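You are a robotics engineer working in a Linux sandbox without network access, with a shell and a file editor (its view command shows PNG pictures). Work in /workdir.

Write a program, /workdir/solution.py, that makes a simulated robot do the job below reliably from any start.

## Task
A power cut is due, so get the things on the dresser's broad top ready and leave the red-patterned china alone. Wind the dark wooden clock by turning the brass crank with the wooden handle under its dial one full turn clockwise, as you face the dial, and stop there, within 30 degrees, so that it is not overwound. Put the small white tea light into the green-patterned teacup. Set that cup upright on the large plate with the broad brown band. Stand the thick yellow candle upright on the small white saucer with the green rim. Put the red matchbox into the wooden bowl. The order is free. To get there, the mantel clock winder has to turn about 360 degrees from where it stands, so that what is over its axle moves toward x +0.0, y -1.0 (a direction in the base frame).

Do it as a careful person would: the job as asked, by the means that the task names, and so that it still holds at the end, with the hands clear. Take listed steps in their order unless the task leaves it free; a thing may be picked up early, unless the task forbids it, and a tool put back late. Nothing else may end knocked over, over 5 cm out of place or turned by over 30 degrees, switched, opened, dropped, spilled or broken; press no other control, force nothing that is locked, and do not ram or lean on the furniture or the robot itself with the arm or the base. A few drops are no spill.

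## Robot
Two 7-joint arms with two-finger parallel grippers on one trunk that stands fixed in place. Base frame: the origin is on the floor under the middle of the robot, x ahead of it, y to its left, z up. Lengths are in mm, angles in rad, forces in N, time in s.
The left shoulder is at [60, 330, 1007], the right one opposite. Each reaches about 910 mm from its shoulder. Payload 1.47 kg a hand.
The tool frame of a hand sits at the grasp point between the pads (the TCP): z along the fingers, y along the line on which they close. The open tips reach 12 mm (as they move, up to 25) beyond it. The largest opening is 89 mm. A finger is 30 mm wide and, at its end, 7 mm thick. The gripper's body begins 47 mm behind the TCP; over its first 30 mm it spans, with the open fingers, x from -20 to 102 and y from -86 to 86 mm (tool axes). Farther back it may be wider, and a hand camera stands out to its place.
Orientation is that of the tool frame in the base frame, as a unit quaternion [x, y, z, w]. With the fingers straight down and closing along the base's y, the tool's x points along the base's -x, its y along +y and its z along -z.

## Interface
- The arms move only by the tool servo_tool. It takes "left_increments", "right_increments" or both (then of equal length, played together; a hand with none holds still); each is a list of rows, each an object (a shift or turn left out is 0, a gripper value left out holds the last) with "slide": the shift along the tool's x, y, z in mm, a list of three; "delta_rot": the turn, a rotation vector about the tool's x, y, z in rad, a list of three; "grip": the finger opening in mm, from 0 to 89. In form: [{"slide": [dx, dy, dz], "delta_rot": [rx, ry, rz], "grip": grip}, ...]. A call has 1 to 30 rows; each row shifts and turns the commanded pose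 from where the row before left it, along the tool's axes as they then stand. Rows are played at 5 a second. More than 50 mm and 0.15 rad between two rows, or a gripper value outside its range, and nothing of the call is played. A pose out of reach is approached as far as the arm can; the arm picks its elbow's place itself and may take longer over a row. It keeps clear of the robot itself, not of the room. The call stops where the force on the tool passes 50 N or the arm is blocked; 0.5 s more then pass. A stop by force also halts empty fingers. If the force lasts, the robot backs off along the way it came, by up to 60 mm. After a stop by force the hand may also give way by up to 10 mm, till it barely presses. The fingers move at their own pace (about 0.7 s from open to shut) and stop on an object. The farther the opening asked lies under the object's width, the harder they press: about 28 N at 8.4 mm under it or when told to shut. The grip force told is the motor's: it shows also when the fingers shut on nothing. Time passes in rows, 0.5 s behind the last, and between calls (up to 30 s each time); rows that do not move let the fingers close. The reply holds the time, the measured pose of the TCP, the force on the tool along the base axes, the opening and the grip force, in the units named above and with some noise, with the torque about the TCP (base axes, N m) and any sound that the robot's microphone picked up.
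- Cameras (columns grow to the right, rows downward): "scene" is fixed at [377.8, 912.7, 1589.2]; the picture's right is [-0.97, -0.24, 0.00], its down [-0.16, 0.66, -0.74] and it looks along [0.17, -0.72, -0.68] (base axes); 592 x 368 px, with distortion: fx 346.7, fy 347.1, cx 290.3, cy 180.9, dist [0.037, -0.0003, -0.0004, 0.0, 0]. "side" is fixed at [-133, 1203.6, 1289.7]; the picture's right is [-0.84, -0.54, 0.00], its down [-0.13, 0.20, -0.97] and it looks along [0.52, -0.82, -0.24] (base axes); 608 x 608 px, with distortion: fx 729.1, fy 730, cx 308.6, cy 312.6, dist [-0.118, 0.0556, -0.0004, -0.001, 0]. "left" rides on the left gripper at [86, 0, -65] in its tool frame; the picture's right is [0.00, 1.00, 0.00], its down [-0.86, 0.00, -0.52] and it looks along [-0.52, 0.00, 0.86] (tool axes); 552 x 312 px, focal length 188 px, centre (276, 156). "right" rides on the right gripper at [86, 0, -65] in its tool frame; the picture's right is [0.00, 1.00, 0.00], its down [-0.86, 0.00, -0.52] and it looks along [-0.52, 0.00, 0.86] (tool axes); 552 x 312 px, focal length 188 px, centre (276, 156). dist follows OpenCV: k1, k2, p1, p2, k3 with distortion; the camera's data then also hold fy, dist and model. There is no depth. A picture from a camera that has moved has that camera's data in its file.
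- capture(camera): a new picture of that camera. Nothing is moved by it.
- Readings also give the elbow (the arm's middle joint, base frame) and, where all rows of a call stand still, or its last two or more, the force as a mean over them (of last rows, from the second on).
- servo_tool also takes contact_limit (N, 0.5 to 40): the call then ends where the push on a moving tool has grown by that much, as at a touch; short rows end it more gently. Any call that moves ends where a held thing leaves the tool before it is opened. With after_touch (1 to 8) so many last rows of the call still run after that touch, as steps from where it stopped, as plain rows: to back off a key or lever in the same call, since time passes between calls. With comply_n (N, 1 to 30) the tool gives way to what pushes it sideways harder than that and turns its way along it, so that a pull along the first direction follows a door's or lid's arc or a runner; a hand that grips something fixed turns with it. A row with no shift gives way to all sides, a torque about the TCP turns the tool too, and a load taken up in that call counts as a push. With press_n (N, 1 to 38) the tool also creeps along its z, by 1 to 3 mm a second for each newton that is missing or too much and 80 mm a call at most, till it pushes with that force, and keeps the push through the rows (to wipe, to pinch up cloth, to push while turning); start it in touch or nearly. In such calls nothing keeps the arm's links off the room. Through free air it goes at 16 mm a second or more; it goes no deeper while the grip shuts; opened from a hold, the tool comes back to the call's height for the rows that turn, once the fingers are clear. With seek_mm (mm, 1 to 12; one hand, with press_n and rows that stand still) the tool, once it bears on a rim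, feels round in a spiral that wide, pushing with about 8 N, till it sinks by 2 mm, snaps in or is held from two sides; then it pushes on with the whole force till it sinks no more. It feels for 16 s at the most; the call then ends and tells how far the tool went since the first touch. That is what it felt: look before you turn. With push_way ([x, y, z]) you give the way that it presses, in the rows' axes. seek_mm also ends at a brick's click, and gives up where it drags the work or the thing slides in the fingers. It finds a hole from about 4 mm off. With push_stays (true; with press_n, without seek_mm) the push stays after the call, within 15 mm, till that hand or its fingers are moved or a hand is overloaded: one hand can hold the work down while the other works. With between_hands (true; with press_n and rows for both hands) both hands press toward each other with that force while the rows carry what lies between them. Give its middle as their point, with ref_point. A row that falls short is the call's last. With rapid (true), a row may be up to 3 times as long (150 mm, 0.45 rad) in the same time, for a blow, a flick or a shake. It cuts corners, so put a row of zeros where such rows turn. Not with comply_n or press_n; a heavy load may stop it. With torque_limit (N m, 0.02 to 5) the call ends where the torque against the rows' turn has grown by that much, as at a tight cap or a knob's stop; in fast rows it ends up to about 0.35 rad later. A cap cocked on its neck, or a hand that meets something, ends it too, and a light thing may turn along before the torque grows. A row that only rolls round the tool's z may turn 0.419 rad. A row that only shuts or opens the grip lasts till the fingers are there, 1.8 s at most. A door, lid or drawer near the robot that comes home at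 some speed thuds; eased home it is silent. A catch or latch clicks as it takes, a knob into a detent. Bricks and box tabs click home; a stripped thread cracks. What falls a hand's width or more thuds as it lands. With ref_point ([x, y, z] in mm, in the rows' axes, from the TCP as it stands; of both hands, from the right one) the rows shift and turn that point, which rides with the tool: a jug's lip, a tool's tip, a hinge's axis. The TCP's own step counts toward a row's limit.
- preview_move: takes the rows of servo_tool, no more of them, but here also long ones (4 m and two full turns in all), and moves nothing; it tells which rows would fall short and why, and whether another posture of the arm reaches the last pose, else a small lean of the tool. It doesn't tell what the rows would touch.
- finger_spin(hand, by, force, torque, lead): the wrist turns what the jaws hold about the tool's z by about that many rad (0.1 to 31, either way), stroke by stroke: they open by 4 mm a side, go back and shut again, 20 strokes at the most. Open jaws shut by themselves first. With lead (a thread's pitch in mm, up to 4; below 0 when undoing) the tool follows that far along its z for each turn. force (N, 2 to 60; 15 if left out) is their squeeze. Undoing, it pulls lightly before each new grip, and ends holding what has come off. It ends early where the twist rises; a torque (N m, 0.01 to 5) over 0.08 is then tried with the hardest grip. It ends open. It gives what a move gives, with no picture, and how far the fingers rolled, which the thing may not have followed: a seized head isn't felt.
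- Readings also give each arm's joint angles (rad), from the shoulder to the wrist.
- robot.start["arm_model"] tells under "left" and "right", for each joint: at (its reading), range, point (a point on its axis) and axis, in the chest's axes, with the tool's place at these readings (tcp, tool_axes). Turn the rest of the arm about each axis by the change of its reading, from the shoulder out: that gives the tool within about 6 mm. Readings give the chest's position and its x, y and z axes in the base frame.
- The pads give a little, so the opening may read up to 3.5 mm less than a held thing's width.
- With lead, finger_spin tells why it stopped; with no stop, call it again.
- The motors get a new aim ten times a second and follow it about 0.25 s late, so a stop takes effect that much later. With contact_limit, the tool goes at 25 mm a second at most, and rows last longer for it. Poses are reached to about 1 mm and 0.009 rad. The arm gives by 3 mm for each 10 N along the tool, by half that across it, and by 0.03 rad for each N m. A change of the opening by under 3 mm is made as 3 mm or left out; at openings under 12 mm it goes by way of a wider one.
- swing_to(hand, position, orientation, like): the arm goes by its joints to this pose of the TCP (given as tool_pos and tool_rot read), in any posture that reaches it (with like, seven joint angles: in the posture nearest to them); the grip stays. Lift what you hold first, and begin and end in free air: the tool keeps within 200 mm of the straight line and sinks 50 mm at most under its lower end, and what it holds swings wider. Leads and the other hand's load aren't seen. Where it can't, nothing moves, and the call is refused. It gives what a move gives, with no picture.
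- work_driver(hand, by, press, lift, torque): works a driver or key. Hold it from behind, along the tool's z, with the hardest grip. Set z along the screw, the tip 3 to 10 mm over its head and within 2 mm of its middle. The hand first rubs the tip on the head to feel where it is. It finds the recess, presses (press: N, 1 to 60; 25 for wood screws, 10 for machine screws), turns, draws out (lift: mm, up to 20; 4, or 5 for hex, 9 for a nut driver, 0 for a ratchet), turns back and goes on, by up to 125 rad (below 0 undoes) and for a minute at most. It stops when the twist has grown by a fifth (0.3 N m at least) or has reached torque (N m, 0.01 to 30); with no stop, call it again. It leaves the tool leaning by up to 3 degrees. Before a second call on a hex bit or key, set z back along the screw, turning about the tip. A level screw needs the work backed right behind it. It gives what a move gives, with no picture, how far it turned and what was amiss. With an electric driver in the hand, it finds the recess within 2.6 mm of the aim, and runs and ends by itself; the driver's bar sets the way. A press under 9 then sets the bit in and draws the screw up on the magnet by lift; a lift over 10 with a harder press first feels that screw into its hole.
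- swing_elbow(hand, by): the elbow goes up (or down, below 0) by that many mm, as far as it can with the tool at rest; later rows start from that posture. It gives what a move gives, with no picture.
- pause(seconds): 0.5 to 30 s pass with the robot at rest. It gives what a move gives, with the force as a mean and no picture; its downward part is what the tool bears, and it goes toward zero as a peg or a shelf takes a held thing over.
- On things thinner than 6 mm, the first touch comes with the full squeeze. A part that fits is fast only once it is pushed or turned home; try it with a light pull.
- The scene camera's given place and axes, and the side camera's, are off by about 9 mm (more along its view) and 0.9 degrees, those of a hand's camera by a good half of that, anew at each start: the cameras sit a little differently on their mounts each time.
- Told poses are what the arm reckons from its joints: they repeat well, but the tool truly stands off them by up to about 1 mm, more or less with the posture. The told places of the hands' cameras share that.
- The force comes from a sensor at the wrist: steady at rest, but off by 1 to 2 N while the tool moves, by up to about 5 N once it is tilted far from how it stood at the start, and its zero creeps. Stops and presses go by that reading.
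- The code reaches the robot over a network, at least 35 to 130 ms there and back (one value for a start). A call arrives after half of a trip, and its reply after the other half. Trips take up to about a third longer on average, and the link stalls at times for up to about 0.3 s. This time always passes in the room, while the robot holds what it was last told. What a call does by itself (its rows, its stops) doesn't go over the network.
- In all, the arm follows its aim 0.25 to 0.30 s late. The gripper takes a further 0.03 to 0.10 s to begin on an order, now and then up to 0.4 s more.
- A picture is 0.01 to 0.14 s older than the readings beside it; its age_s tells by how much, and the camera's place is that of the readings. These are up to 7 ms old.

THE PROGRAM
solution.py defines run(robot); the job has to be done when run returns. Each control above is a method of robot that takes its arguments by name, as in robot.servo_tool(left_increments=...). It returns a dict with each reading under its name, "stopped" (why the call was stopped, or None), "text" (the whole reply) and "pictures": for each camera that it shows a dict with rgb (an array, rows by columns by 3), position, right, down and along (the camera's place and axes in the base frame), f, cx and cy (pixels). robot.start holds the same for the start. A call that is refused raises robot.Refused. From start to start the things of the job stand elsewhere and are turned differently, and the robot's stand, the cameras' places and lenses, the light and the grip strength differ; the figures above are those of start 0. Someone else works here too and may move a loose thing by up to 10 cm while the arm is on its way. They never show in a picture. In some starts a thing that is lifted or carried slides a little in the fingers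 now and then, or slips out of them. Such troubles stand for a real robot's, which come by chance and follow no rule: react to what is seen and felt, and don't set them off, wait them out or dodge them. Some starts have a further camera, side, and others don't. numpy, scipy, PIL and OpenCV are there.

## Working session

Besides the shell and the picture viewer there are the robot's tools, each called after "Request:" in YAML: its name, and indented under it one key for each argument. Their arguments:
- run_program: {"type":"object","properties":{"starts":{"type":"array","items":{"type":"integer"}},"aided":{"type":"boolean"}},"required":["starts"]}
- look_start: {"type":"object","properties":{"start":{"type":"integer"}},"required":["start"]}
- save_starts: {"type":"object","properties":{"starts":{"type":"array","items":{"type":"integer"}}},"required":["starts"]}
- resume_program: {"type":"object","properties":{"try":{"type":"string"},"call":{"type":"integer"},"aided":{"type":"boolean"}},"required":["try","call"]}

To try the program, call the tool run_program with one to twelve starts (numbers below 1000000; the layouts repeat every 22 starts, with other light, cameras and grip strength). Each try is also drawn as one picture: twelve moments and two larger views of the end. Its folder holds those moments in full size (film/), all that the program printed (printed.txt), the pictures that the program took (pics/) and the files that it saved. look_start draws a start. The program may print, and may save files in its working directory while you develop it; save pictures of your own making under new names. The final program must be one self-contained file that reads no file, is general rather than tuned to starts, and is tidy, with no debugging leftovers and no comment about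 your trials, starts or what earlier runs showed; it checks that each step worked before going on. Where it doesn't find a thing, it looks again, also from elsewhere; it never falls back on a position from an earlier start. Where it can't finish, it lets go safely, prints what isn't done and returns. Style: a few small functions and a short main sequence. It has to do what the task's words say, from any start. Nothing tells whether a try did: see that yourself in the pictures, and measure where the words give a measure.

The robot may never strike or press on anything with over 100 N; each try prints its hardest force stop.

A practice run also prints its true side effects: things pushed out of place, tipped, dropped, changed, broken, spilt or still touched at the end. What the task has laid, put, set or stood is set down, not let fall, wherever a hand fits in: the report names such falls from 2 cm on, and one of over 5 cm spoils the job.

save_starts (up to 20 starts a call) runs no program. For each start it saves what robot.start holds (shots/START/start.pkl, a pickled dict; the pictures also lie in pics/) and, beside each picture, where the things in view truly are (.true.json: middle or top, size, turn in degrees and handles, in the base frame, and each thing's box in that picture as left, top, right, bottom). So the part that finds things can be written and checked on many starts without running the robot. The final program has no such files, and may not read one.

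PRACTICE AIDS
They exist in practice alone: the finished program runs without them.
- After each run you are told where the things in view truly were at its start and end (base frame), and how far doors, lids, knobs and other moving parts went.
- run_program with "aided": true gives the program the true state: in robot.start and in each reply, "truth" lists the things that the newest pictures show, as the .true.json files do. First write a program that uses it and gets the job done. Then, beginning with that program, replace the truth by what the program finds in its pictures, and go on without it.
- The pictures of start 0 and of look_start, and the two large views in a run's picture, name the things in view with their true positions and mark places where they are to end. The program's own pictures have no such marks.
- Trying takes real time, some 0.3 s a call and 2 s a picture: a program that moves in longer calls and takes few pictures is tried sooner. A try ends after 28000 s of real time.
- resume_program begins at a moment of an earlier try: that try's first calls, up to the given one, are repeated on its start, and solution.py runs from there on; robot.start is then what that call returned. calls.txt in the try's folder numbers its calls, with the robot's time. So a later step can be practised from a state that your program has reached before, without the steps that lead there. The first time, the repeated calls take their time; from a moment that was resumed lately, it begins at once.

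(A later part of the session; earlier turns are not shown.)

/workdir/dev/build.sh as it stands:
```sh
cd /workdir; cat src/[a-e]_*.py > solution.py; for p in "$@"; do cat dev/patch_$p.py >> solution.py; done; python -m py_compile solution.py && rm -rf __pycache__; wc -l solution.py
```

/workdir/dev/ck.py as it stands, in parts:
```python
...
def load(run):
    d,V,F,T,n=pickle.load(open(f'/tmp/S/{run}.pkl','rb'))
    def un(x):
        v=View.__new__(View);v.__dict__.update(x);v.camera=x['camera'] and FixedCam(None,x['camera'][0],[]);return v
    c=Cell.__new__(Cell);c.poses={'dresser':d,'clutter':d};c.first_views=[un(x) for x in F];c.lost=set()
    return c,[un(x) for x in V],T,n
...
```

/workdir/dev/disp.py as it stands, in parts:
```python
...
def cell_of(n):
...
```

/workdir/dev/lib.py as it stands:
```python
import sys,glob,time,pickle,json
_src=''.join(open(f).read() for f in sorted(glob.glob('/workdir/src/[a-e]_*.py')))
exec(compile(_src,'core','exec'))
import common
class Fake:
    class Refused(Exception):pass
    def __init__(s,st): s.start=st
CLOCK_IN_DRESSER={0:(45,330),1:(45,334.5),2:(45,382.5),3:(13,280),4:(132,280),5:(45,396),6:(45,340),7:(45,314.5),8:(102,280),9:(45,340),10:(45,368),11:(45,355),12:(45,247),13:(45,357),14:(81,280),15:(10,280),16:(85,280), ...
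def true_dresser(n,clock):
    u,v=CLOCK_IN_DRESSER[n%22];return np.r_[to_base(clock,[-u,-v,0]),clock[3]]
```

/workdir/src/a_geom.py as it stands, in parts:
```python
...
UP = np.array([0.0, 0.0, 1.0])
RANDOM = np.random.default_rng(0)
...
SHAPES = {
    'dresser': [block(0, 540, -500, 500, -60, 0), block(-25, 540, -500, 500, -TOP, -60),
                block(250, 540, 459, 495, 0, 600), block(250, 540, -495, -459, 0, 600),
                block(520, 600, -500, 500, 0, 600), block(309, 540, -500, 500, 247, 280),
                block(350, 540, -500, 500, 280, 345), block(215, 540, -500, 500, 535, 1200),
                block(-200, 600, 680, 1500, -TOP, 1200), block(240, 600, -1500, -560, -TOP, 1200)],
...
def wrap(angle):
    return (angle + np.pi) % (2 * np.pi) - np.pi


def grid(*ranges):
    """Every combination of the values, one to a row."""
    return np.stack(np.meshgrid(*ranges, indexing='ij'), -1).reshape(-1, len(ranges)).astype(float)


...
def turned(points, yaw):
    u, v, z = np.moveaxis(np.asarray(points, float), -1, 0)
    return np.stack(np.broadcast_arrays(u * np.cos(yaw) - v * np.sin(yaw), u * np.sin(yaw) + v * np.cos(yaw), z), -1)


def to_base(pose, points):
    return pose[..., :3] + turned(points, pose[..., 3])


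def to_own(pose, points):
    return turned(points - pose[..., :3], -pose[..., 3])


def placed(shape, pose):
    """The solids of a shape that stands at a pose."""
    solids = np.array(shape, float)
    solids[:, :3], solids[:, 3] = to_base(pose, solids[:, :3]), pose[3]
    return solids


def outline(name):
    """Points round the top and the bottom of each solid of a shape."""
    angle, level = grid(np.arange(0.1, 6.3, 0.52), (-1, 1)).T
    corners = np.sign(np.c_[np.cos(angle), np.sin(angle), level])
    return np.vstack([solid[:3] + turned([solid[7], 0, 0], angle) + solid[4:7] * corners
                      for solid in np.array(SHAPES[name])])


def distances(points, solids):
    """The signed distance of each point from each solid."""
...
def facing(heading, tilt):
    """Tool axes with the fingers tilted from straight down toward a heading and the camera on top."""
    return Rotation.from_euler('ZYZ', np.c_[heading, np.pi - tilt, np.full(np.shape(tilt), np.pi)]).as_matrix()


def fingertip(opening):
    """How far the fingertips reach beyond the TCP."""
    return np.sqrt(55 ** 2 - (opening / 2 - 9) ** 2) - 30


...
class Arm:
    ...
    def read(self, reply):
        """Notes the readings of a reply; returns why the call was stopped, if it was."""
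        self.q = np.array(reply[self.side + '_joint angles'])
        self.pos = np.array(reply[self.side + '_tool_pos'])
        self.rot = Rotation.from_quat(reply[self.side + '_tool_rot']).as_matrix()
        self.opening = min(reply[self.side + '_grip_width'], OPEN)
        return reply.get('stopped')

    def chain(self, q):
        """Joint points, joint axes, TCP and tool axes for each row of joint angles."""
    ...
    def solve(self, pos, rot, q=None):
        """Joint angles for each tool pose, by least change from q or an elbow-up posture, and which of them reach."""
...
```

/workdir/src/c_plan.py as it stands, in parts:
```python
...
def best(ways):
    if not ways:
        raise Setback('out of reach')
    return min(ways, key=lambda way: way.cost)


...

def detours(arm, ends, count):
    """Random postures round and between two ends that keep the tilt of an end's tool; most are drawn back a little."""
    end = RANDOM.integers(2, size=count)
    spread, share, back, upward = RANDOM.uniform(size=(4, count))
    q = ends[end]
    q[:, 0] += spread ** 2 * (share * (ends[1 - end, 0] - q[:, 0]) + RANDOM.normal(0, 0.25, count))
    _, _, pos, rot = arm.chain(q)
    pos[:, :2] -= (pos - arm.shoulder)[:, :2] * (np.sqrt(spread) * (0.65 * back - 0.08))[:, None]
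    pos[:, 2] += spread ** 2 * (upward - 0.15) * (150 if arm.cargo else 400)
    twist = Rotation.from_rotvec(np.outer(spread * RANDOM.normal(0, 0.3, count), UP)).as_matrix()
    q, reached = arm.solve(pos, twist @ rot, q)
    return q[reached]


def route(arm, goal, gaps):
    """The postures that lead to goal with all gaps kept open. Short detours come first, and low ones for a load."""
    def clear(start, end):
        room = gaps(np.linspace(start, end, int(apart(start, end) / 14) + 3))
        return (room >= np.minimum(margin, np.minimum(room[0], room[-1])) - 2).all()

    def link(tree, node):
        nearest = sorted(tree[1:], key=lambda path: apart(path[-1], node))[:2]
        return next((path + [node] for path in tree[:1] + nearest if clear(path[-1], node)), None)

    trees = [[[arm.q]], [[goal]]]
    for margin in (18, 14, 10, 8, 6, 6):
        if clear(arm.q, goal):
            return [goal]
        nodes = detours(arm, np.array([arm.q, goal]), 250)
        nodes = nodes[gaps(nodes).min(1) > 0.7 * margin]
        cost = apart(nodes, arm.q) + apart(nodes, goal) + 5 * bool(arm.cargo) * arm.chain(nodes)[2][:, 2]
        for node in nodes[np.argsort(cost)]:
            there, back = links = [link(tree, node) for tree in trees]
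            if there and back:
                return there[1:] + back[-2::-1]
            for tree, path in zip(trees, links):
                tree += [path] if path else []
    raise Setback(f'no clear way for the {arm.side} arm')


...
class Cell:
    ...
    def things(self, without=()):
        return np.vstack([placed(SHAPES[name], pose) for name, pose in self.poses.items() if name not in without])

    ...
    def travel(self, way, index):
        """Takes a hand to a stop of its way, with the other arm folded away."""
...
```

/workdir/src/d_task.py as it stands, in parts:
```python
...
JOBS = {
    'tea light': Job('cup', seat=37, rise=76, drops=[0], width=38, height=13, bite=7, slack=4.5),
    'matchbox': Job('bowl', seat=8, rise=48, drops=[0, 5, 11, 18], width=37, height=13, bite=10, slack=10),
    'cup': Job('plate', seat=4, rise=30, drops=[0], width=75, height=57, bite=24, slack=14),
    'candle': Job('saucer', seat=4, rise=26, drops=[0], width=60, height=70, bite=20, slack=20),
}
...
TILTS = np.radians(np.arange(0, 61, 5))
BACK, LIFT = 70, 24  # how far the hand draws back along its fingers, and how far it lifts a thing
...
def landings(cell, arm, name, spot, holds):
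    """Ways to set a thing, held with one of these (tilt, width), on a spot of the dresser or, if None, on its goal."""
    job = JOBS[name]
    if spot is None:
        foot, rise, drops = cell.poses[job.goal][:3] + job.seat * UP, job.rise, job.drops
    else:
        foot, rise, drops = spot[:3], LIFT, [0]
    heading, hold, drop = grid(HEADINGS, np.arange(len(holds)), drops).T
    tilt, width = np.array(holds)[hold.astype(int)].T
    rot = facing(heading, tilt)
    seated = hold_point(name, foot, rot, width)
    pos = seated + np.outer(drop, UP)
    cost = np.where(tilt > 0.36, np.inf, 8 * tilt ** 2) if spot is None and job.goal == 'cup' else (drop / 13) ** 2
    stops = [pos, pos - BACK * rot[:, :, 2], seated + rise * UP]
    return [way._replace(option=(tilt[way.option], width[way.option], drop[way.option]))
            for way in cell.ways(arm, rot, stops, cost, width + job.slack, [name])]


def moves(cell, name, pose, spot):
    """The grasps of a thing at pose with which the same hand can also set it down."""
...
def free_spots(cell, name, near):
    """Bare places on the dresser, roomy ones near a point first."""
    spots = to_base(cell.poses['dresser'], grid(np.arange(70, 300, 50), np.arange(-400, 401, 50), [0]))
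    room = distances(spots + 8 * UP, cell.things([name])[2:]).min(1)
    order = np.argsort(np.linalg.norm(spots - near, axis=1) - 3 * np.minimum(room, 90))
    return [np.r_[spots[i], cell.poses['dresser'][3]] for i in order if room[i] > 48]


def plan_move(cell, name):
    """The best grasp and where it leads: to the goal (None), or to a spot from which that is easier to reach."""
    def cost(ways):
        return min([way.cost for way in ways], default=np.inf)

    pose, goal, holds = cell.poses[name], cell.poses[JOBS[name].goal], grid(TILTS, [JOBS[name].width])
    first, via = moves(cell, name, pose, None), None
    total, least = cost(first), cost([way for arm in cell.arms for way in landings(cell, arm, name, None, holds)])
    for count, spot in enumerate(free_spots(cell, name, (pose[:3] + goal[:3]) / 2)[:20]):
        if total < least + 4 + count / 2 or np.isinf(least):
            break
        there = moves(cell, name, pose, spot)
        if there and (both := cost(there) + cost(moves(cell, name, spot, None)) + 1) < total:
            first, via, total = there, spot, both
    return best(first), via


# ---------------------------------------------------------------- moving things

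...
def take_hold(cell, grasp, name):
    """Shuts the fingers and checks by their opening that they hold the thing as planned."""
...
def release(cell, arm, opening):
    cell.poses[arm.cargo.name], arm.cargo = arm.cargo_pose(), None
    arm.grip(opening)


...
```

```bash
cd /workdir/dev && cat > nw.py <<'EOF'
from disp import *
def cell_n(n):
    c=cell_of(n);V=pickle.load(open('V.pkl','rb'))
    if 'vase' not in c.poses and n%22 in V:c.poses['vase']=V[n%22]
    for a in c.arms:
        def swing(q,a=a):
            a.q=q;_,_,p,r=a.chain(q[None]);a.pos,a.rot=p[0],r[0];a.n=getattr(a,'n',0)+1
        a.swing=swing;a.grip=lambda o,a=a:setattr(a,'opening',o);swing(a.q)
    return c
def carry(c,name,verbose=False):
    """plans and 'does' one pick and place; gives the spot"""
    g,spot=plan_move(c,name);a=g.arm;c.travel(g,1);a.swing(g.postures[0]);a.opening=g.option[1];grip=a.grip;a.grip=lambda o:None
    take_hold(c,g,name);a.grip=grip;a.swing(g.postures[2])
    try:
        l=best(landings(c,a,name,spot,[a.cargo.hold]))
        if verbose:print(a.side,np.round(g.option,2),round(g.cost,1),spot,'\n',g.postures[2].round(2),'\n',l.postures[2].round(2),to_own(c.poses['dresser'],g.stops[2]).round(),to_own(c.poses['dresser'],l.stops[2]).round())
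        c.travel(l,2);a.swing(l.postures[0]);release(c,a,l.opening);a.swing(l.postures[1])
    except Setback:
        a.cargo=None;a.swing(g.postures[1]);raise
    return spot
if __name__=='__main__':
    c=cell_n(107);del c.poses['tea light'];c.poses['matchbox']=np.r_[51,-608,900,np.radians(80)]
    print({k:to_own(c.poses['dresser'],v[:3]).round()[:2].tolist() for k,v in c.poses.items()},to_own(c.poses['dresser'],c.arms[1].shoulder).round())
    for i in range(3):
        t=time.time()
        try:carry(c,'matchbox',True);print('ok');break
        except Setback as e:print(e,round(time.time()-t))
EOF
python nw.py
```

```text
{'dresser': [0.0, 0.0], 'clock': [45.0, 346.0], 'cup': [88.0, -49.0], 'plate': [324.0, -204.0], 'candle': [207.0, -486.0], 'saucer': [90.0, -49.0], 'matchbox': [123.0, -209.0], 'bowl': [415.0, 173.0], 'crank': [45.0, 346.0], 'vase': [230.0, 266.0]} [-155. -200.  107.]
right [ 0.87 60.  ] 3.0 None 
 [-2.14 -0.4  -0.1   2.62  0.71  1.45 -2.34] 
 [-0.43  0.36 -0.65  2.   -0.54 -0.    0.82] [ 122. -217.   52.] [407. 170.  84.]
no clear way for the right arm 7
right [ 0.87 60.  ] 3.0 None 
 [-2.14 -0.4  -0.1   2.62  0.71  1.45 -2.34] 
 [-0.43  0.36 -0.65  2.   -0.54 -0.    0.82] [ 122. -217.   52.] [407. 170.  84.]
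no clear way for the right arm 7
right [ 0.87 60.  ] 3.0 None 
 [-2.14 -0.4  -0.1   2.62  0.71  1.45 -2.34] 
 [-0.43  0.36 -0.65  2.   -0.54 -0.    0.82] [ 122. -217.   52.] [407. 170.  84.]
no clear way for the right arm 7
```

```bash
cd /workdir/dev && cat > mc.py <<'EOF'
from nw import *
def displaced(c,name,rg):
    p0=c.poses[name]
    for t in range(300):
        p=p0.copy();p[:3]+=turned([rg.uniform(50,100),0,0],rg.uniform(0,6.3));p[3]+=rg.normal(0,.4)
        pts=to_base(p,outline(name));uv=to_own(c.poses['dresser'],pts)
        if uv[:,0].min()>15 and abs(uv[:,1]).max()<485 and distances(pts+UP*(pts[:,2:]<903)*4,c.things([name])[2:]).min()>8:return p
    return p0
def trial(n,name,k):
    rg=np.random.default_rng([n,k,len(name)]);c=cell_n(n)
    for each in JOBS:
        if each==name:break
        c.poses[each]=np.r_[c.poses[JOBS[each].goal][:3]+JOBS[each].seat*UP,c.poses[each][3]]
        if each=='tea light':del c.poses[each]
    if k:
        what=name if name!='cup' else 'plate';c.poses[what]=displaced(c,what,rg)
    out=''
    for i in range(4):
        try:
            if carry(c,name) is None:return out+'.'
            out+='r'
        except Setback as e:
            out+='X' if 'reach' in str(e) else 'W'
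            if out[-2:] in('WW','XX'):return out
    return out
if __name__=='__main__':
  ks=range(int(sys.argv[2]),int(sys.argv[3]))
  for n in range(int(sys.argv[1]),22,2):
    t=time.time();print(n,' | '.join(' '.join(trial(n,name,k) for k in ks) for name in JOBS),round(time.time()-t),flush=True)
EOF
export OMP_NUM_THREADS=1 OPENBLAS_NUM_THREADS=1; (python mc.py 0 0 8 >/tmp/m0 2>&1 & python mc.py 1 0 8 >/tmp/m1 2>&1; wait); sort -n /tmp/m0 /tmp/m1
```

```text
0 . . . . . . . . | r. . r. r. . XX r. r. | . . . . . . . . | . . . . . . . . 45
1 . . . . r. . . . | . . . . r. . . . | . . . . . . . . | . . . . . . . . 23
2 . . . . . . . . | . . . . . . . . | . . . . . . . . | . . . . . . . . 27
3 . . . . . . . . | . . . . . . . . | . . . . . . . . | . . . . . . . . 27
4 . . . . . . . . | . . . . . . . . | . . . . . . . . | . . . . . . . . 22
5 . . . . . . . . | . . . . . . . . | . . . . . . . . | . . . . . . . . 28
6 . . . r. . . . . | . XX . . . . . XX | . . . . . . . . | . . . . . . . . 21
7 . . . . . . . . | . . . . . . . . | . . . . . . . . | . . . . . . . . 23
8 . . . . . . . . | . . . r. . . . . | . . . . . . . . | . . . . . . . . 36
9 . . . . . . . . | . . . . . . . . | . . . . . . . . | . . . . . . . . 23
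10 . . . . . . . . | . W. . . . . . . | . . . . . . . . | . . . . . . . . 48
11 . . . . . . . . | . . . . . . . . | . . . . . . . XX | . . . . . . . . 32
12 . . . . . . . . | r. r. r. r. r. r. r. r. | . . . . . . . . | . . . . . . . . 48
13 . . . . . . . . | . . . . . . . . | . . . . . . . . | . . . . . . . . 28
14 . . . . . . . . | . r. r. r. r. r. r. r. | . . . . . . . . | . . . . . . . . 49
15 . . . . . . . . | . . . . . . . . | . . . . . . . . | . . . . . . . . 35
16 . . . . . . . . | . . . . . . . r. | . . . . . . . . | . . . . . . . . 25
17 . . . . . . . . | . WW . . . . . . | . . . . . . . . | . . . . . . . . 45
18 . . . . . . . . | . . . . . . . . | . . . . . . . . | . . . . . . . . 30
19 . . . . . . . . | r. . WW . WW WW WW WW | r. r. . . . rrrr . . | . . . . . WW . WW 148
20 . . . . . . . . | . . . . . . . . | . . . . . . . . | . . . . . . . . 25
21 . . . . . . . . | . . . . WW . WW . | . . . . . . . . | . . . . . . . . 54
```

```bash
cd /workdir && python - <<'EOF'
p='src/c_plan.py';s=open(p).read()
a=s.index("def detours(");b=s.index("def route(")
s=s[:a]+'''def detours(arm, ends, count):
    """Random postures round and between two ends that keep the tilt of an end's tool; most are drawn back a little."""
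    end = RANDOM.integers(2, size=count)
    spread, share, blend, back, upward = RANDOM.uniform(size=(5, count))
    q, toward = ends[end], spread[:, None] ** 2 * (ends[1 - end] - ends[end])
    q[:, 0] += share * toward[:, 0] + spread ** 2 * RANDOM.normal(0, 0.25, count)
    _, _, pos, rot = arm.chain(q)
    pos[:, :2] -= (pos - arm.shoulder)[:, :2] * (np.sqrt(spread) * (0.65 * back - 0.08))[:, None]
    pos[:, 2] += spread ** 2 * (upward - 0.15) * (150 if arm.cargo else 400)
    q[:, 1:] += blend[:, None] * toward[:, 1:]
    twist = heading_of(arm.chain(q)[3]) - heading_of(rot) + spread * RANDOM.normal(0, 0.3, count)
    q, reached = arm.solve(pos, Rotation.from_rotvec(np.outer(twist, UP)).as_matrix() @ rot, q)
    return q[reached]


'''+s[b:]
open(p,'w').write(s)
p='src/a_geom.py';s=open(p).read()
s=s.replace('''def fingertip(opening):''','''def heading_of(rot):
    return np.arctan2(-rot[..., 0, 1], rot[..., 1, 1])


def fingertip(opening):''')
open(p,'w').write(s)
EOF
cd dev; cat > mc2.py <<'EOF'
from mc import *
print(heading_of(facing(np.array([.3,2]),np.array([.5,.5]))))
C=[(19,'matchbox',k) for k in (0,2,4,5,6,7)]+[(17,'matchbox',1),(21,'matchbox',4),(21,'matchbox',6),(10,'matchbox',1),(19,'candle',5),(19,'candle',7),(19,'cup',5),(19,'cup',0)]
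for c in C[int(sys.argv[1])::2]:
    t=time.time();print(c,trial(*c),round(time.time()-t),flush=True)
EOF
export OMP_NUM_THREADS=1 OPENBLAS_NUM_THREADS=1; (python mc2.py 0 >/tmp/m0 2>&1 & python mc2.py 1 >/tmp/m1 2>&1; wait); cat /tmp/m0 /tmp/m1; python nw.py | tail -1
```

```text
[-2.84159265 -1.14159265]
(19, 'matchbox', 0) r. 11
(19, 'matchbox', 4) . 4
(19, 'matchbox', 6) . 2
(17, 'matchbox', 1) . 7
(21, 'matchbox', 6) . 11
(19, 'candle', 5) . 2
(19, 'cup', 5) rrrr 2
[-2.84159265 -1.14159265]
(19, 'matchbox', 2) . 3
(19, 'matchbox', 5) . 8
(19, 'matchbox', 7) . 7
(21, 'matchbox', 4) . 3
(10, 'matchbox', 1) . 2
(19, 'candle', 7) . 6
(19, 'cup', 0) r. 1
ok
```

```bash
cd /workdir && python - <<'EOF'
p='src/a_geom.py';s=open(p).read()
s=s.replace("np.arctan2(-rot[..., 0, 1], rot[..., 1, 1])","np.arctan2(rot[..., 0, 1], -rot[..., 1, 1])")
open(p,'w').write(s)
p='src/d_task.py';s=open(p).read()
a=s.index("def plan_move(");b=s.index("# ---------------------------------------------------------------- moving things")
s=s[:a]+'''def cheapest(ways):
    return min([way.cost for way in ways], default=np.inf)


def onward_cost(cell, name, grasp, spot):
    """What it costs to take a thing on to its goal once this grasp has brought it to a spot."""
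    landing = best(landings(cell, grasp.arm, name, spot, [grasp.option]))
    yaw = cell.poses[name][3] + heading_of(landing.rot) - heading_of(grasp.rot)
    return cheapest(moves(cell, name, np.r_[spot, yaw], None))


def plan_move(cell, name):
    """The best grasp and where it leads: to the goal (None), or to a spot from which that is easier to reach."""
    pose, goal, holds = cell.poses[name], cell.poses[JOBS[name].goal], grid(TILTS, [JOBS[name].width])
    least = cheapest([way for arm in cell.arms for way in landings(cell, arm, name, None, holds)])
    first, via = moves(cell, name, pose, None), None
    total = cheapest(first)
    for count, spot in enumerate(free_spots(cell, name, (pose[:3] + goal[:3]) / 2)[:20]):
        if total < least + 4 + count / 2 or np.isinf(least):
            break
        there = moves(cell, name, pose, spot)
        if there and (both := cheapest(there) + onward_cost(cell, name, best(there), spot) + 1) < total:
            first, via, total = there, spot, both
    return best(first), via


'''+s[b:]
s=s.replace("    return [np.r_[spots[i], cell.poses['dresser'][3]] for i in order if room[i] > 48]","    return [spots[i] for i in order if room[i] > 48]")
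s=s.replace("foot, rise, drops = spot[:3], LIFT, [0]","foot, rise, drops = spot, LIFT, [0]")
open(p,'w').write(s)
EOF
cd dev; export OMP_NUM_THREADS=1 OPENBLAS_NUM_THREADS=1; (python mc.py 0 0 8 >/tmp/m0 2>&1 & python mc.py 1 0 8 >/tmp/m1 2>&1; wait); sort -n /tmp/m0 /tmp/m1 | grep -E '[rXW]'
```

```text
0 . . . . . . . . | r. . r. r. . XX r. r. | . . . . . . . . | . . . . . . . . 74
1 . . . . r. . . . | . . . . r. . . . | . . . . . . . . | . . . . . . . . 45
6 . . . r. . . . . | . XX . . . . . XX | . . . . . . . . | . . . . . . . . 36
8 . . . . . . . . | . . . r. . . . . | . . . . . . . . | . . . . . . . . 41
11 . . . . . . . . | . . . . . . . . | . . . . . . . XX | . . . . . . . . 35
12 . . . . . . . . | r. r. r. r. r. r. r. r. | . . . . . . . . | . . . . . . . . 75
14 . . . . . . . . | . r. r. r. r. r. r. r. | . . . . . . . . | . . . . . . . . 68
16 . . . . . . . . | . . . . . . . r. | . . . . . . . . | . . . . . . . . 25
19 . . . . . . . . | . . . . . . . . | r. r. . . . r. . . | . . . . . . . . 62
```

```bash
cd /workdir/dev && cat > mc3.py <<'EOF'
from mc import *
for n,name,k in [(0,'matchbox',5),(6,'matchbox',1),(6,'matchbox',7),(11,'cup',7)]:
    rg=np.random.default_rng([n,k,len(name)]);c=cell_n(n);del c.poses['tea light']
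    what=name if name!='cup' else 'plate';p0=c.poses[what];c.poses[what]=p=displaced(c,what,rg);d=c.poses['dresser']
    print(n,what,to_own(d,p0[:3]).round()[:2],'->',to_own(d,p[:3]).round()[:2],'yaw',round(np.degrees(wrap(p[3]-d[3]))),'shoulders',[(to_own(d,a.shoulder).round()[:2].tolist(),round(np.linalg.norm(a.shoulder-p[:3]))) for a in c.arms],
      {k:round(float(distances(to_base(p,outline(what))+4*UP,placed(SHAPES[k],v)).min())) for k,v in c.poses.items() if k in('candle','plate','bowl','cup') and k!=what})
EOF
python mc3.py; cd ..; sh dev/build.sh log; awk 'length>120{print FILENAME": "FNR": "length}' src/*.py
```

```text
0 matchbox [ 370. -391.] -> [ 440. -417.] yaw 38 shoulders [([-425.0, 80.0], 1003), ([-425.0, -580.0], 887)] {'cup': 437, 'plate': 237, 'candle': 250, 'bowl': 203}
6 matchbox [ 311. -287.] -> [ 372. -336.] yaw -86 shoulders [([-525.0, -120.0], 929), ([-525.0, -780.0], 1006)] {'cup': 324, 'plate': 100, 'candle': 165, 'bowl': 319}
6 matchbox [ 311. -287.] -> [ 375. -241.] yaw -136 shoulders [([-525.0, -120.0], 915), ([-525.0, -780.0], 1055)] {'cup': 272, 'plate': 72, 'candle': 233, 'bowl': 227}
11 plate [ 363. -219.] -> [ 406. -172.] yaw -123 shoulders [([-425.0, 180.0], 909), ([-425.0, -480.0], 892)] {'cup': 183, 'candle': 227, 'bowl': 139}
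1328 solution.py
```

Request:
run_program:
  starts: [107,102,110,85,78,92]
  aided: true

```text
start 107: the program ran to its end; ended at 434 s after 243 calls; force stops 0; side effects: none; picture: runs/029_start107/film.png
truly, at the start (base frame, mm): mantel clock winder middle [606.0, -484.0, 951.0], turned to 0.0 degrees (shut 0.0, open 360.0); tea light middle [380.0, -618.0, 907.0], turned 60.0 degrees; teacup middle [213.0, -586.0, 932.0], turned -80.0 degrees; brown-rimmed plate middle [56.0, -809.0, 908.0], turned -85.0 degrees; candle middle [-226.0, -692.0, 945.0], turned 171.0 degrees; saucer middle [211.0, -575.0, 905.0], turned -82.0 degrees; matchbox middle [-9.0, -624.0, 908.0], turned 117.0 degrees; wooden dish middle [433.0, -900.0, 923.0], turned 151.0 degrees; mantel clock middle [606.0, -580.0, 1022.0], turned 180.0 degrees; pencil middle [526.0, -702.0, 993.0], turned 90.0 degrees; pencil middle [513.0, -715.0, 993.0], turned 180.0 degrees; pencil middle [539.0, -715.0, 993.0], turned 0.0 degrees; pencil middle [526.0, -728.0, 993.0], turned -90.0 degrees
truly, at the end (base frame, mm): mantel clock winder middle [605.0, -484.0, 951.0], turned to 357.8 degrees (shut 0.0, open 360.0); tea light middle [56.0, -812.0, 918.0], turned 28.0 degrees; teacup middle [52.0, -823.0, 932.0], turned -110.0 degrees; brown-rimmed plate middle [56.0, -809.0, 908.0], turned -85.0 degrees; candle middle [214.0, -574.0, 949.0], turned -79.0 degrees; saucer middle [211.0, -575.0, 905.0], turned -82.0 degrees; matchbox middle [433.0, -906.0, 916.0], turned 110.0 degrees; wooden dish middle [433.0, -900.0, 923.0], turned 151.0 degrees; teacup middle [168.0, -909.0, 1202.0], turned 150.0 degrees; saucer middle [177.0, -915.0, 1176.0], turned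 -118.0 degrees; teacup middle [312.0, -910.0, 1202.0], turned 154.0 degrees; egg cup middle [229.0, -850.0, 1495.0], turned 180.0 degrees; teacup middle [23.0, -910.0, 1202.0], turned 153.0 degrees; saucer middle [32.0, -915.0, 1176.0], turned -170.0 degrees; saucer middle [322.0, -915.0, 1176.0], turned -117.0 degrees; egg cup middle [299.0, -850.0, 1495.0], turned 180.0 degrees
truly, parts that move: mantel clock winder turns from 0 (shut) to 360 (open) degrees: 0 at the start, 0 to 357.8 on the way, 357.8 at the end; dresser right glass door turns from 0 (shut) to 100 (open) degrees: 0 at the start, 0 to 0 on the way, 0 at the end; dresser left drawer slides from 0 (shut) to 336 (open) mm: 0 at the start, 0 to 0 on the way, 0 at the end; dresser right drawer slides from 0 (shut) to 336 (open) mm: 0 at the start, 0 to 0 on the way, 0 at the end
   cup share 34 0.78 err [ 0.7 -3.7] 1.48
   plan 40 matchbox right 60 37 5.9 
matchbox: the right arm refused a move: it found no way there; nothing moved
   find 59 bowl 1 120 False err [5.0, 4.0, 0.0] score 1.2
matchbox: the bowl is not in sight
matchbox: the bowl is nowhere to be seen
   find 89 bowl 3 None False err [3.0, -4.0, 0.0] score 1.15
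   swing off [ 0.01 -0.01  0.06  0.02  0.35  0.01 -0.3 ]
   find 125 bowl 1 120 True err [1.0, -5.0, 0.0] score 1.34
   plan 130 cup right 0 75.0 0.4 relay
   find 167 cup 1 120 True err [1.0, -5.0, 0.0] score 1.59
   find 227 matchbox 3 25 False err [3.0, -4.0, 0.0] score 1.08
   find 227 matchbox 3 None False err [4.0, -6.0, 0.0] score 1.1
All done.
calls 241 real 520 cpu 74

start 102: the program ran to its end; ended at 326 s after 196 calls; force stops 0; side effects: none; picture: runs/029_start102/film.png
truly, at the start (base frame, mm): mantel clock winder middle [520.0, 430.0, 951.0], turned to 0.0 degrees (shut 0.0, open 360.0); tea light middle [510.0, 312.0, 907.0], turned 4.0 degrees; teacup middle [622.0, 37.0, 932.0], turned 10.0 degrees; brown-rimmed plate middle [832.0, -93.0, 908.0], turned 96.0 degrees; candle middle [556.0, -236.0, 945.0], turned -131.0 degrees; saucer middle [611.0, 35.0, 905.0], turned 8.0 degrees; matchbox middle [550.0, -327.0, 908.0], turned -97.0 degrees; wooden dish middle [911.0, 255.0, 923.0], turned -4.0 degrees; mantel clock middle [616.0, 430.0, 1022.0], turned -90.0 degrees
truly, at the end (base frame, mm): mantel clock winder middle [520.0, 429.0, 951.0], turned to 356.7 degrees (shut 0.0, open 360.0); tea light middle [832.0, -93.0, 918.0], turned 18.0 degrees; teacup middle [844.0, -97.0, 932.0], turned -20.0 degrees; brown-rimmed plate middle [832.0, -93.0, 908.0], turned 97.0 degrees; candle middle [610.0, 34.0, 949.0], turned -101.0 degrees; saucer middle [611.0, 35.0, 905.0], turned 8.0 degrees; matchbox middle [912.0, 258.0, 916.0], turned -60.0 degrees; wooden dish middle [911.0, 255.0, 923.0], turned -4.0 degrees
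truly, parts that move: mantel clock winder turns from 0 (shut) to 360 (open) degrees: 0 at the start, 0 to 356.7 on the way, 356.7 at the end; dresser left drawer slides from 0 (shut) to 336 (open) mm: 0 at the start, 0 to 0 on the way, 0 at the end; dresser right drawer slides from 0 (shut) to 336 (open) mm: 0 at the start, 0 to 0 on the way, 0 at the end
   plan 20 tea light left 5 38.0 4.2 
   plan 41 matchbox left 60 60 5.6 
   swing off [ 0.22  0.1  -0.37 -0.01 -0.11 -0.01  0.37]
   crank 85 78
All done.
calls 196 real 373 cpu 40

start 110: the program ran to its end; ended at 482 s after 267 calls; force stops 0; side effects: none; picture: runs/029_start110/film.png
truly, at the start (base frame, mm): mantel clock winder middle [484.0, 580.0, 951.0], turned to 0.0 degrees (shut 0.0, open 360.0); tea light middle [517.0, 312.0, 907.0], turned 176.0 degrees; teacup middle [586.0, 187.0, 932.0], turned 10.0 degrees; brown-rimmed plate middle [589.0, -7.0, 908.0], turned 177.0 degrees; candle middle [614.0, -219.0, 945.0], turned 108.0 degrees; saucer middle [575.0, 185.0, 905.0], turned 8.0 degrees; matchbox middle [855.0, -141.0, 908.0], turned 25.0 degrees; wooden dish middle [876.0, 141.0, 923.0], turned 169.0 degrees
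truly, at the end (base frame, mm): mantel clock winder middle [484.0, 577.0, 952.0], turned to 353.2 degrees (shut 0.0, open 360.0); tea light middle [590.0, -7.0, 918.0], turned 170.0 degrees; teacup middle [600.0, -12.0, 932.0], turned -22.0 degrees; brown-rimmed plate middle [589.0, -7.0, 908.0], turned 177.0 degrees; candle middle [575.0, 183.0, 949.0], turned 132.0 degrees; saucer middle [575.0, 185.0, 905.0], turned 8.0 degrees; matchbox middle [876.0, 139.0, 916.0], turned -10.0 degrees; wooden dish middle [876.0, 141.0, 923.0], turned 169.0 degrees
truly, parts that move: mantel clock winder turns from 0 (shut) to 360 (open) degrees: 0 at the start, 0 to 353.2 on the way, 353.2 at the end; dresser right drawer slides from 0 (shut) to 336 (open) mm: 0 at the start, 0 to 0 on the way, 0 at the end; dresser left drawer slides from 0 (shut) to 336 (open) mm: 0 at the start, 0 to 0 on the way, 0 at the end
   find 17 matchbox 4 25 False err [1.0, -2.0, 0.0] score 1.01
   find 17 matchbox 4 None False err [1.0, -2.0, 0.0] score 1.02
   find 40 tea light 1 120 False err [37.0, -97.0, 0.0] score 1.22
tea light: the tea light is not in sight
   find 65 tea light 1 120 True err [2.0, -2.0, 0.0] score 1.31
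   plan 76 matchbox right 50 37 7.6 relay
   stop 136 servo_tool None stopped in row 4 (left hand): the held thing left the tool; the commanded pose is now the measured one
cup: slipped out of the fingers
   swing off [-0.14  0.79 -0.03 -0.72  0.46  0.43 -0.47]
   stop 137 swing_to None stopped (left hand): the held thing left the tool; the commanded pose is now the measured one
   stop 180 swing_to None stopped (right hand): the held thing left the tool; the commanded pose is now the measured one
candle: the right arm was stopped: stopped (right hand): the held thing left the tool; the commanded pose is now the measured one
candle: slipped out of the fingers
   crank 94 79
All done.
calls 267 real 508 cpu 83

start 85: the program ran to its end; ended at 351 s after 199 calls; force stops 0; side effects: none; picture: runs/029_start85/film.png
truly, at the start (base frame, mm): mantel clock winder middle [606.0, -484.0, 951.0], turned to 0.0 degrees (shut 0.0, open 360.0); tea light middle [380.0, -618.0, 907.0], turned 60.0 degrees; teacup middle [213.0, -586.0, 932.0], turned -80.0 degrees; brown-rimmed plate middle [56.0, -809.0, 908.0], turned -85.0 degrees; candle middle [-226.0, -692.0, 945.0], turned 171.0 degrees; saucer middle [211.0, -575.0, 905.0], turned -82.0 degrees; matchbox middle [-9.0, -624.0, 908.0], turned 117.0 degrees; wooden dish middle [433.0, -900.0, 923.0], turned 151.0 degrees; mantel clock middle [606.0, -580.0, 1022.0], turned 180.0 degrees; pencil middle [526.0, -702.0, 993.0], turned 90.0 degrees; pencil middle [513.0, -715.0, 993.0], turned 180.0 degrees; pencil middle [539.0, -715.0, 993.0], turned 0.0 degrees; pencil middle [526.0, -728.0, 993.0], turned -90.0 degrees; pencil vase middle [526.0, -715.0, 963.0], turned -90.0 degrees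; teacup middle [462.0, -905.0, 1202.0], turned 121.0 degrees; saucer middle [467.0, -915.0, 1176.0], turned -159.0 degrees
truly, at the end (base frame, mm): mantel clock winder middle [603.0, -484.0, 952.0], turned to 353.0 degrees (shut 0.0, open 360.0); tea light middle [54.0, -812.0, 918.0], turned 29.0 degrees; teacup middle [50.0, -823.0, 932.0], turned -111.0 degrees; brown-rimmed plate middle [56.0, -809.0, 908.0], turned -85.0 degrees; candle middle [211.0, -576.0, 949.0], turned -79.0 degrees; saucer middle [211.0, -575.0, 905.0], turned -82.0 degrees; matchbox middle [432.0, -902.0, 916.0], turned 20.0 degrees; wooden dish middle [433.0, -900.0, 923.0], turned 151.0 degrees; teacup middle [168.0, -909.0, 1202.0], turned 150.0 degrees; saucer middle [177.0, -915.0, 1176.0], turned -118.0 degrees; teacup middle [23.0, -910.0, 1202.0], turned 153.0 degrees; egg cup middle [229.0, -850.0, 1495.0], turned 180.0 degrees; teacup middle [312.0, -910.0, 1202.0], turned 154.0 degrees; saucer middle [32.0, -915.0, 1176.0], turned -170.0 degrees; saucer middle [322.0, -915.0, 1176.0], turned -117.0 degrees; egg cup middle [299.0, -850.0, 1495.0], turned 180.0 degrees
truly, parts that move: mantel clock winder turns from 0 (shut) to 360 (open) degrees: 0 at the start, 0 to 353 on the way, 353 at the end; dresser right glass door turns from 0 (shut) to 100 (open) degrees: 0 at the start, 0 to 0 on the way, 0 at the end; dresser left glass door turns from 0 (shut) to 100 (open) degrees: 0 at the start, 0 to 0 on the way, 0 at the end; dresser left drawer slides from 0 (shut) to 336 (open) mm: 0 at the start, 0 to 0 on the way, 0 at the end; dresser right drawer slides from 0 (shut) to 336 (open) mm: 0 at the start, 0 to 0 on the way, 0 at the end
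   plan 41 matchbox right 50 37 5.1 
   find 47 matchbox 1 120 False err [-4.0, -4.0, 0.0] score 0.8
matchbox: the matchbox is not in sight
   plan 90 cup right 0 75.0 0.4 relay
All done.
calls 198 real 411 cpu 56

start 78: the program ran to its end; ended at 647 s after 389 calls; force stops 0; side effects: candle tipped; picture: runs/029_start78/film.png
truly, at the start (base frame, mm): mantel clock winder middle [484.0, 297.0, 951.0], turned to 0.0 degrees (shut 0.0, open 360.0); tea light middle [529.0, 99.0, 907.0], turned 66.0 degrees; teacup middle [586.0, -96.0, 932.0], turned 10.0 degrees; brown-rimmed plate middle [650.0, -263.0, 908.0], turned 0.0 degrees; candle middle [564.0, -429.0, 945.0], turned -129.0 degrees; saucer middle [575.0, -98.0, 905.0], turned 8.0 degrees; matchbox middle [821.0, -349.0, 908.0], turned -122.0 degrees; wooden dish middle [868.0, 87.0, 923.0], turned -2.0 degrees; mantel clock middle [580.0, 297.0, 1022.0], turned -90.0 degrees
truly, at the end (base frame, mm): mantel clock winder middle [484.0, 298.0, 951.0], turned to 361.2 degrees (shut 0.0, open 360.0); tea light middle [651.0, -285.0, 918.0], turned -51.0 degrees; teacup middle [663.0, -285.0, 932.0], turned 2.0 degrees; brown-rimmed plate middle [649.0, -263.0, 908.0], turned -1.0 degrees; candle middle [625.0, -227.0, 934.0], turned -53.0 degrees; saucer middle [575.0, -98.0, 905.0], turned 8.0 degrees; matchbox middle [867.0, 88.0, 916.0], turned 20.0 degrees; wooden dish middle [868.0, 87.0, 923.0], turned -2.0 degrees
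truly, parts that move: mantel clock winder turns from 0 (shut) to 360 (open) degrees: 0 at the start, 0 to 361.2 on the way, 361.2 at the end; dresser left drawer slides from 0 (shut) to 336 (open) mm: 0 at the start, 0 to 0 on the way, 0 at the end; dresser right drawer slides from 0 (shut) to 336 (open) mm: 0 at the start, 0 to 0 on the way, 0 at the end
   plan 36 matchbox right 40 60 2.0 relay
   plan 53 matchbox left 55 37 4.4 
   stop 114 swing_to None stopped (right hand): the held thing left the tool; the commanded pose is now the measured one
candle: the right arm was stopped: stopped (right hand): the held thing left the tool; the commanded pose is now the measured one
candle: slipped out of the fingers
   find 129 candle 3 None False err [-1.0, 0.0, 5.0] score 0.66
   find 140 candle 3 None False err [5.0, 14.0, 5.0] score 0.99
   find 147 candle 3 None False err [-6.0, -8.0, 5.0] score 0.98
   find 159 candle 3 None False err [-22.0, 1.0, 5.0] score 0.75
candle: the candle is nowhere to be seen
   find 175 candle 3 None False err [-11.0, 11.0, 5.0] score 0.58
   find 185 candle 3 None False err [5.0, 13.0, 5.0] score 0.98
   find 192 candle 3 None False err [-5.0, -7.0, 5.0] score 0.97
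   find 203 candle 3 None False err [0.0, 23.0, 5.0] score 0.74
candle: the candle is nowhere to be seen
   swing off [-0.35  0.19  0.45  0.    0.11  0.02 -0.37]
   find 268 candle 3 25 False err [-48.0, 19.0, 1.0] score -0.31
   find 268 candle 3 None False err [4.0, 13.0, 5.0] score 0.99
   find 279 candle 3 None False err [-1.0, 0.0, 5.0] score 0.64
   find 290 candle 3 None False err [6.0, 15.0, 5.0] score 0.99
   find 297 candle 3 None False err [-6.0, -7.0, 5.0] score 0.98
   find 307 candle 3 None False err [-21.0, 1.0, 5.0] score 0.76
   find 316 cup 1 120 True err [1.0, 0.0, 0.0] score 1.33
   find 322 plate 1 120 True err [7.0, -3.0, 0.0] score 1.25
cup: the plate is not where it was
   find 324 plate 1 120 True err [9.0, -7.0, 0.0] score 1.19
   find 341 candle 3 None False err [-19.0, 9.0, -1.0] score 0.83
   find 357 candle 1 120 False err [3.0, 7.0, 3.0] score 0.4
candle: the candle is not in sight
   find 370 candle 3 None False err [-7.0, 10.0, 3.0] score 0.99
   find 384 candle 1 120 False err [2.0, 6.0, 3.0] score 0.43
candle: the candle is not in sight
Not done: candle
calls 388 real 695 cpu 72

start 92: the program ran to its end; ended at 242 s after 150 calls; force stops 0; side effects: none; picture: runs/029_start92/film.png
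truly, at the start (base frame, mm): mantel clock winder middle [571.0, 230.0, 951.0], turned to 0.0 degrees (shut 0.0, open 360.0); tea light middle [540.0, -81.0, 907.0], turned -8.0 degrees; teacup middle [673.0, -163.0, 932.0], turned 10.0 degrees; brown-rimmed plate middle [806.0, -402.0, 908.0], turned 14.0 degrees; candle middle [626.0, -522.0, 945.0], turned 62.0 degrees; saucer middle [662.0, -165.0, 905.0], turned 8.0 degrees; matchbox middle [558.0, -425.0, 908.0], turned 128.0 degrees; wooden dish middle [886.0, -21.0, 923.0], turned -34.0 degrees; mantel clock middle [667.0, 230.0, 1022.0], turned -90.0 degrees
truly, at the end (base frame, mm): mantel clock winder middle [571.0, 226.0, 952.0], turned to 349.5 degrees (shut 0.0, open 360.0); tea light middle [807.0, -403.0, 918.0], turned -2.0 degrees; teacup middle [818.0, -405.0, 932.0], turned -11.0 degrees; brown-rimmed plate middle [806.0, -402.0, 908.0], turned 14.0 degrees; candle middle [662.0, -166.0, 949.0], turned 139.0 degrees; saucer middle [662.0, -165.0, 905.0], turned 8.0 degrees; matchbox middle [887.0, -21.0, 916.0], turned -170.0 degrees; wooden dish middle [886.0, -21.0, 923.0], turned -34.0 degrees
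truly, parts that move: mantel clock winder turns from 0 (shut) to 360 (open) degrees: 0 at the start, 0 to 349.5 on the way, 349.5 at the end; dresser right glass door turns from 0 (shut) to 100 (open) degrees: 0 at the start, 0 to 0 on the way, 0 at the end; dresser left drawer slides from 0 (shut) to 336 (open) mm: 0 at the start, 0 to 0 on the way, 0 at the end; dresser right drawer slides from 0 (shut) to 336 (open) mm: 0 at the start, 0 to 0 on the way, 0 at the end
tea light: the tea light is not where it was
candle: the saucer is not where it was
All done.
calls 150 real 278 cpu 36
```

```bash
cd /workdir/dev && cat > sl.py <<'EOF'
from data import *
def show(run,a,b):
    st,log=pickle.load(open(f'/workdir/runs/{run}/log.pkl','rb'))
    for i,(n,k,r) in list(enumerate(log,1))[a-1:b]:
        if n=='capture':
            print(i,'cap',[(t['name'],np.round(t['centre']).tolist()) for t in r.get('truth',[]) if t['name'] in('candle','teacup') and t['centre'][2]<1100]);continue
        h=k.get('hand') or ('left' if 'left_increments' in k else 'right');R=Rotation.from_quat(r[h+'_tool_rot']).as_matrix()
        print(i,n,h,round(r['t'],1),np.round(r[h+'_tool_pos']),'tilt',round(np.degrees(np.arccos(-R[2,2]))),'hd',round(np.degrees(heading_of(R))),r[h+'_grip_width'],'to',np.round(k.get('position',[])),(r['stopped'] or '')[:20])
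show('029_start78',108,118);print();show('029_start110',176,184)
ims=[]
for run,idx in (('029_start78',(129,140)),('029_start107',(59,89))):
    st,log=pickle.load(open(f'/workdir/runs/{run}/log.pkl','rb'));caps=[i for i,l in enumerate(log,1) if l[0]=='capture']
    ims.append(np.hstack([list(log[min(caps,key=lambda c:abs(c-j))-1][2]['pictures'].values())[0]['rgb'][...,::-1] for j in idx]))
cv2.imwrite('/tmp/a.png',np.vstack(ims))
EOF
python sl.py
```

```text
108 cap [('teacup', [664.0, -265.0, 932.0]), ('candle', [564.0, -429.0, 945.0])]
109 servo_tool right 189.8 [ 562. -429.  971.] tilt 0 hd -20 85.5 to [] 
110 servo_tool right 191.1 [ 562. -429.  972.] tilt 0 hd -20 59.5 to [] 
111 servo_tool right 192.5 [ 562. -430.  996.] tilt 0 hd -20 59.5 to [] 
112 cap [('teacup', [664.0, -265.0, 932.0]), ('candle', [564.0, -431.0, 969.0])]
113 swing_to right 193.9 [ 540. -446. 1004.] tilt 0 hd -27 59.5 to [ 540. -445. 1004.] 
114 swing_to right 195.5 [ 558. -201. 1012.] tilt 0 hd 31 47.6 to [ 553. -178. 1011.] stopped (right hand)
115 swing_to right 197.0 [ 503. -210. 1061.] tilt 21 hd 12 47.6 to [ 504. -209. 1062.] 
116 swing_to right 198.4 [ 437. -202. 1078.] tilt 40 hd 0 47.6 to [ 437. -202. 1078.] 
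117 servo_tool right 199.7 [ 437. -202. 1078.] tilt 40 hd 0 88.8 to [] 
118 cap [('teacup', [694.0, -291.0, 932.0]), ('candle', [642.0, -237.0, 934.0])]

176 servo_tool right 328.2 [ 612. -218.  972.] tilt 25 hd 20 85.6 to [] 
177 servo_tool right 329.5 [ 612. -218.  972.] tilt 25 hd 20 59.6 to [] 
178 servo_tool right 330.9 [ 613. -219.  995.] tilt 25 hd 20 59.6 to [] 
179 cap [('teacup', [600.0, -12.0, 932.0]), ('candle', [614.0, -219.0, 968.0])]
180 swing_to right 332.9 [ 621. -142. 1036.] tilt 25 hd 16 47.6 to [ 621. -138. 1038.] stopped (right hand)
181 swing_to right 334.7 [ 502. -143. 1078.] tilt 40 hd 0 47.6 to [ 501. -142. 1078.] 
182 servo_tool right 335.9 [ 502. -143. 1078.] tilt 40 hd 0 88.8 to [] 
183 cap [('teacup', [600.0, -12.0, 932.0]), ('candle', [619.0, -177.0, 945.0])]
184 swing_to right 338.2 [ 509. -183. 1078.] tilt 40 hd 19 88.8 to [ 508. -182. 1078.] 
```

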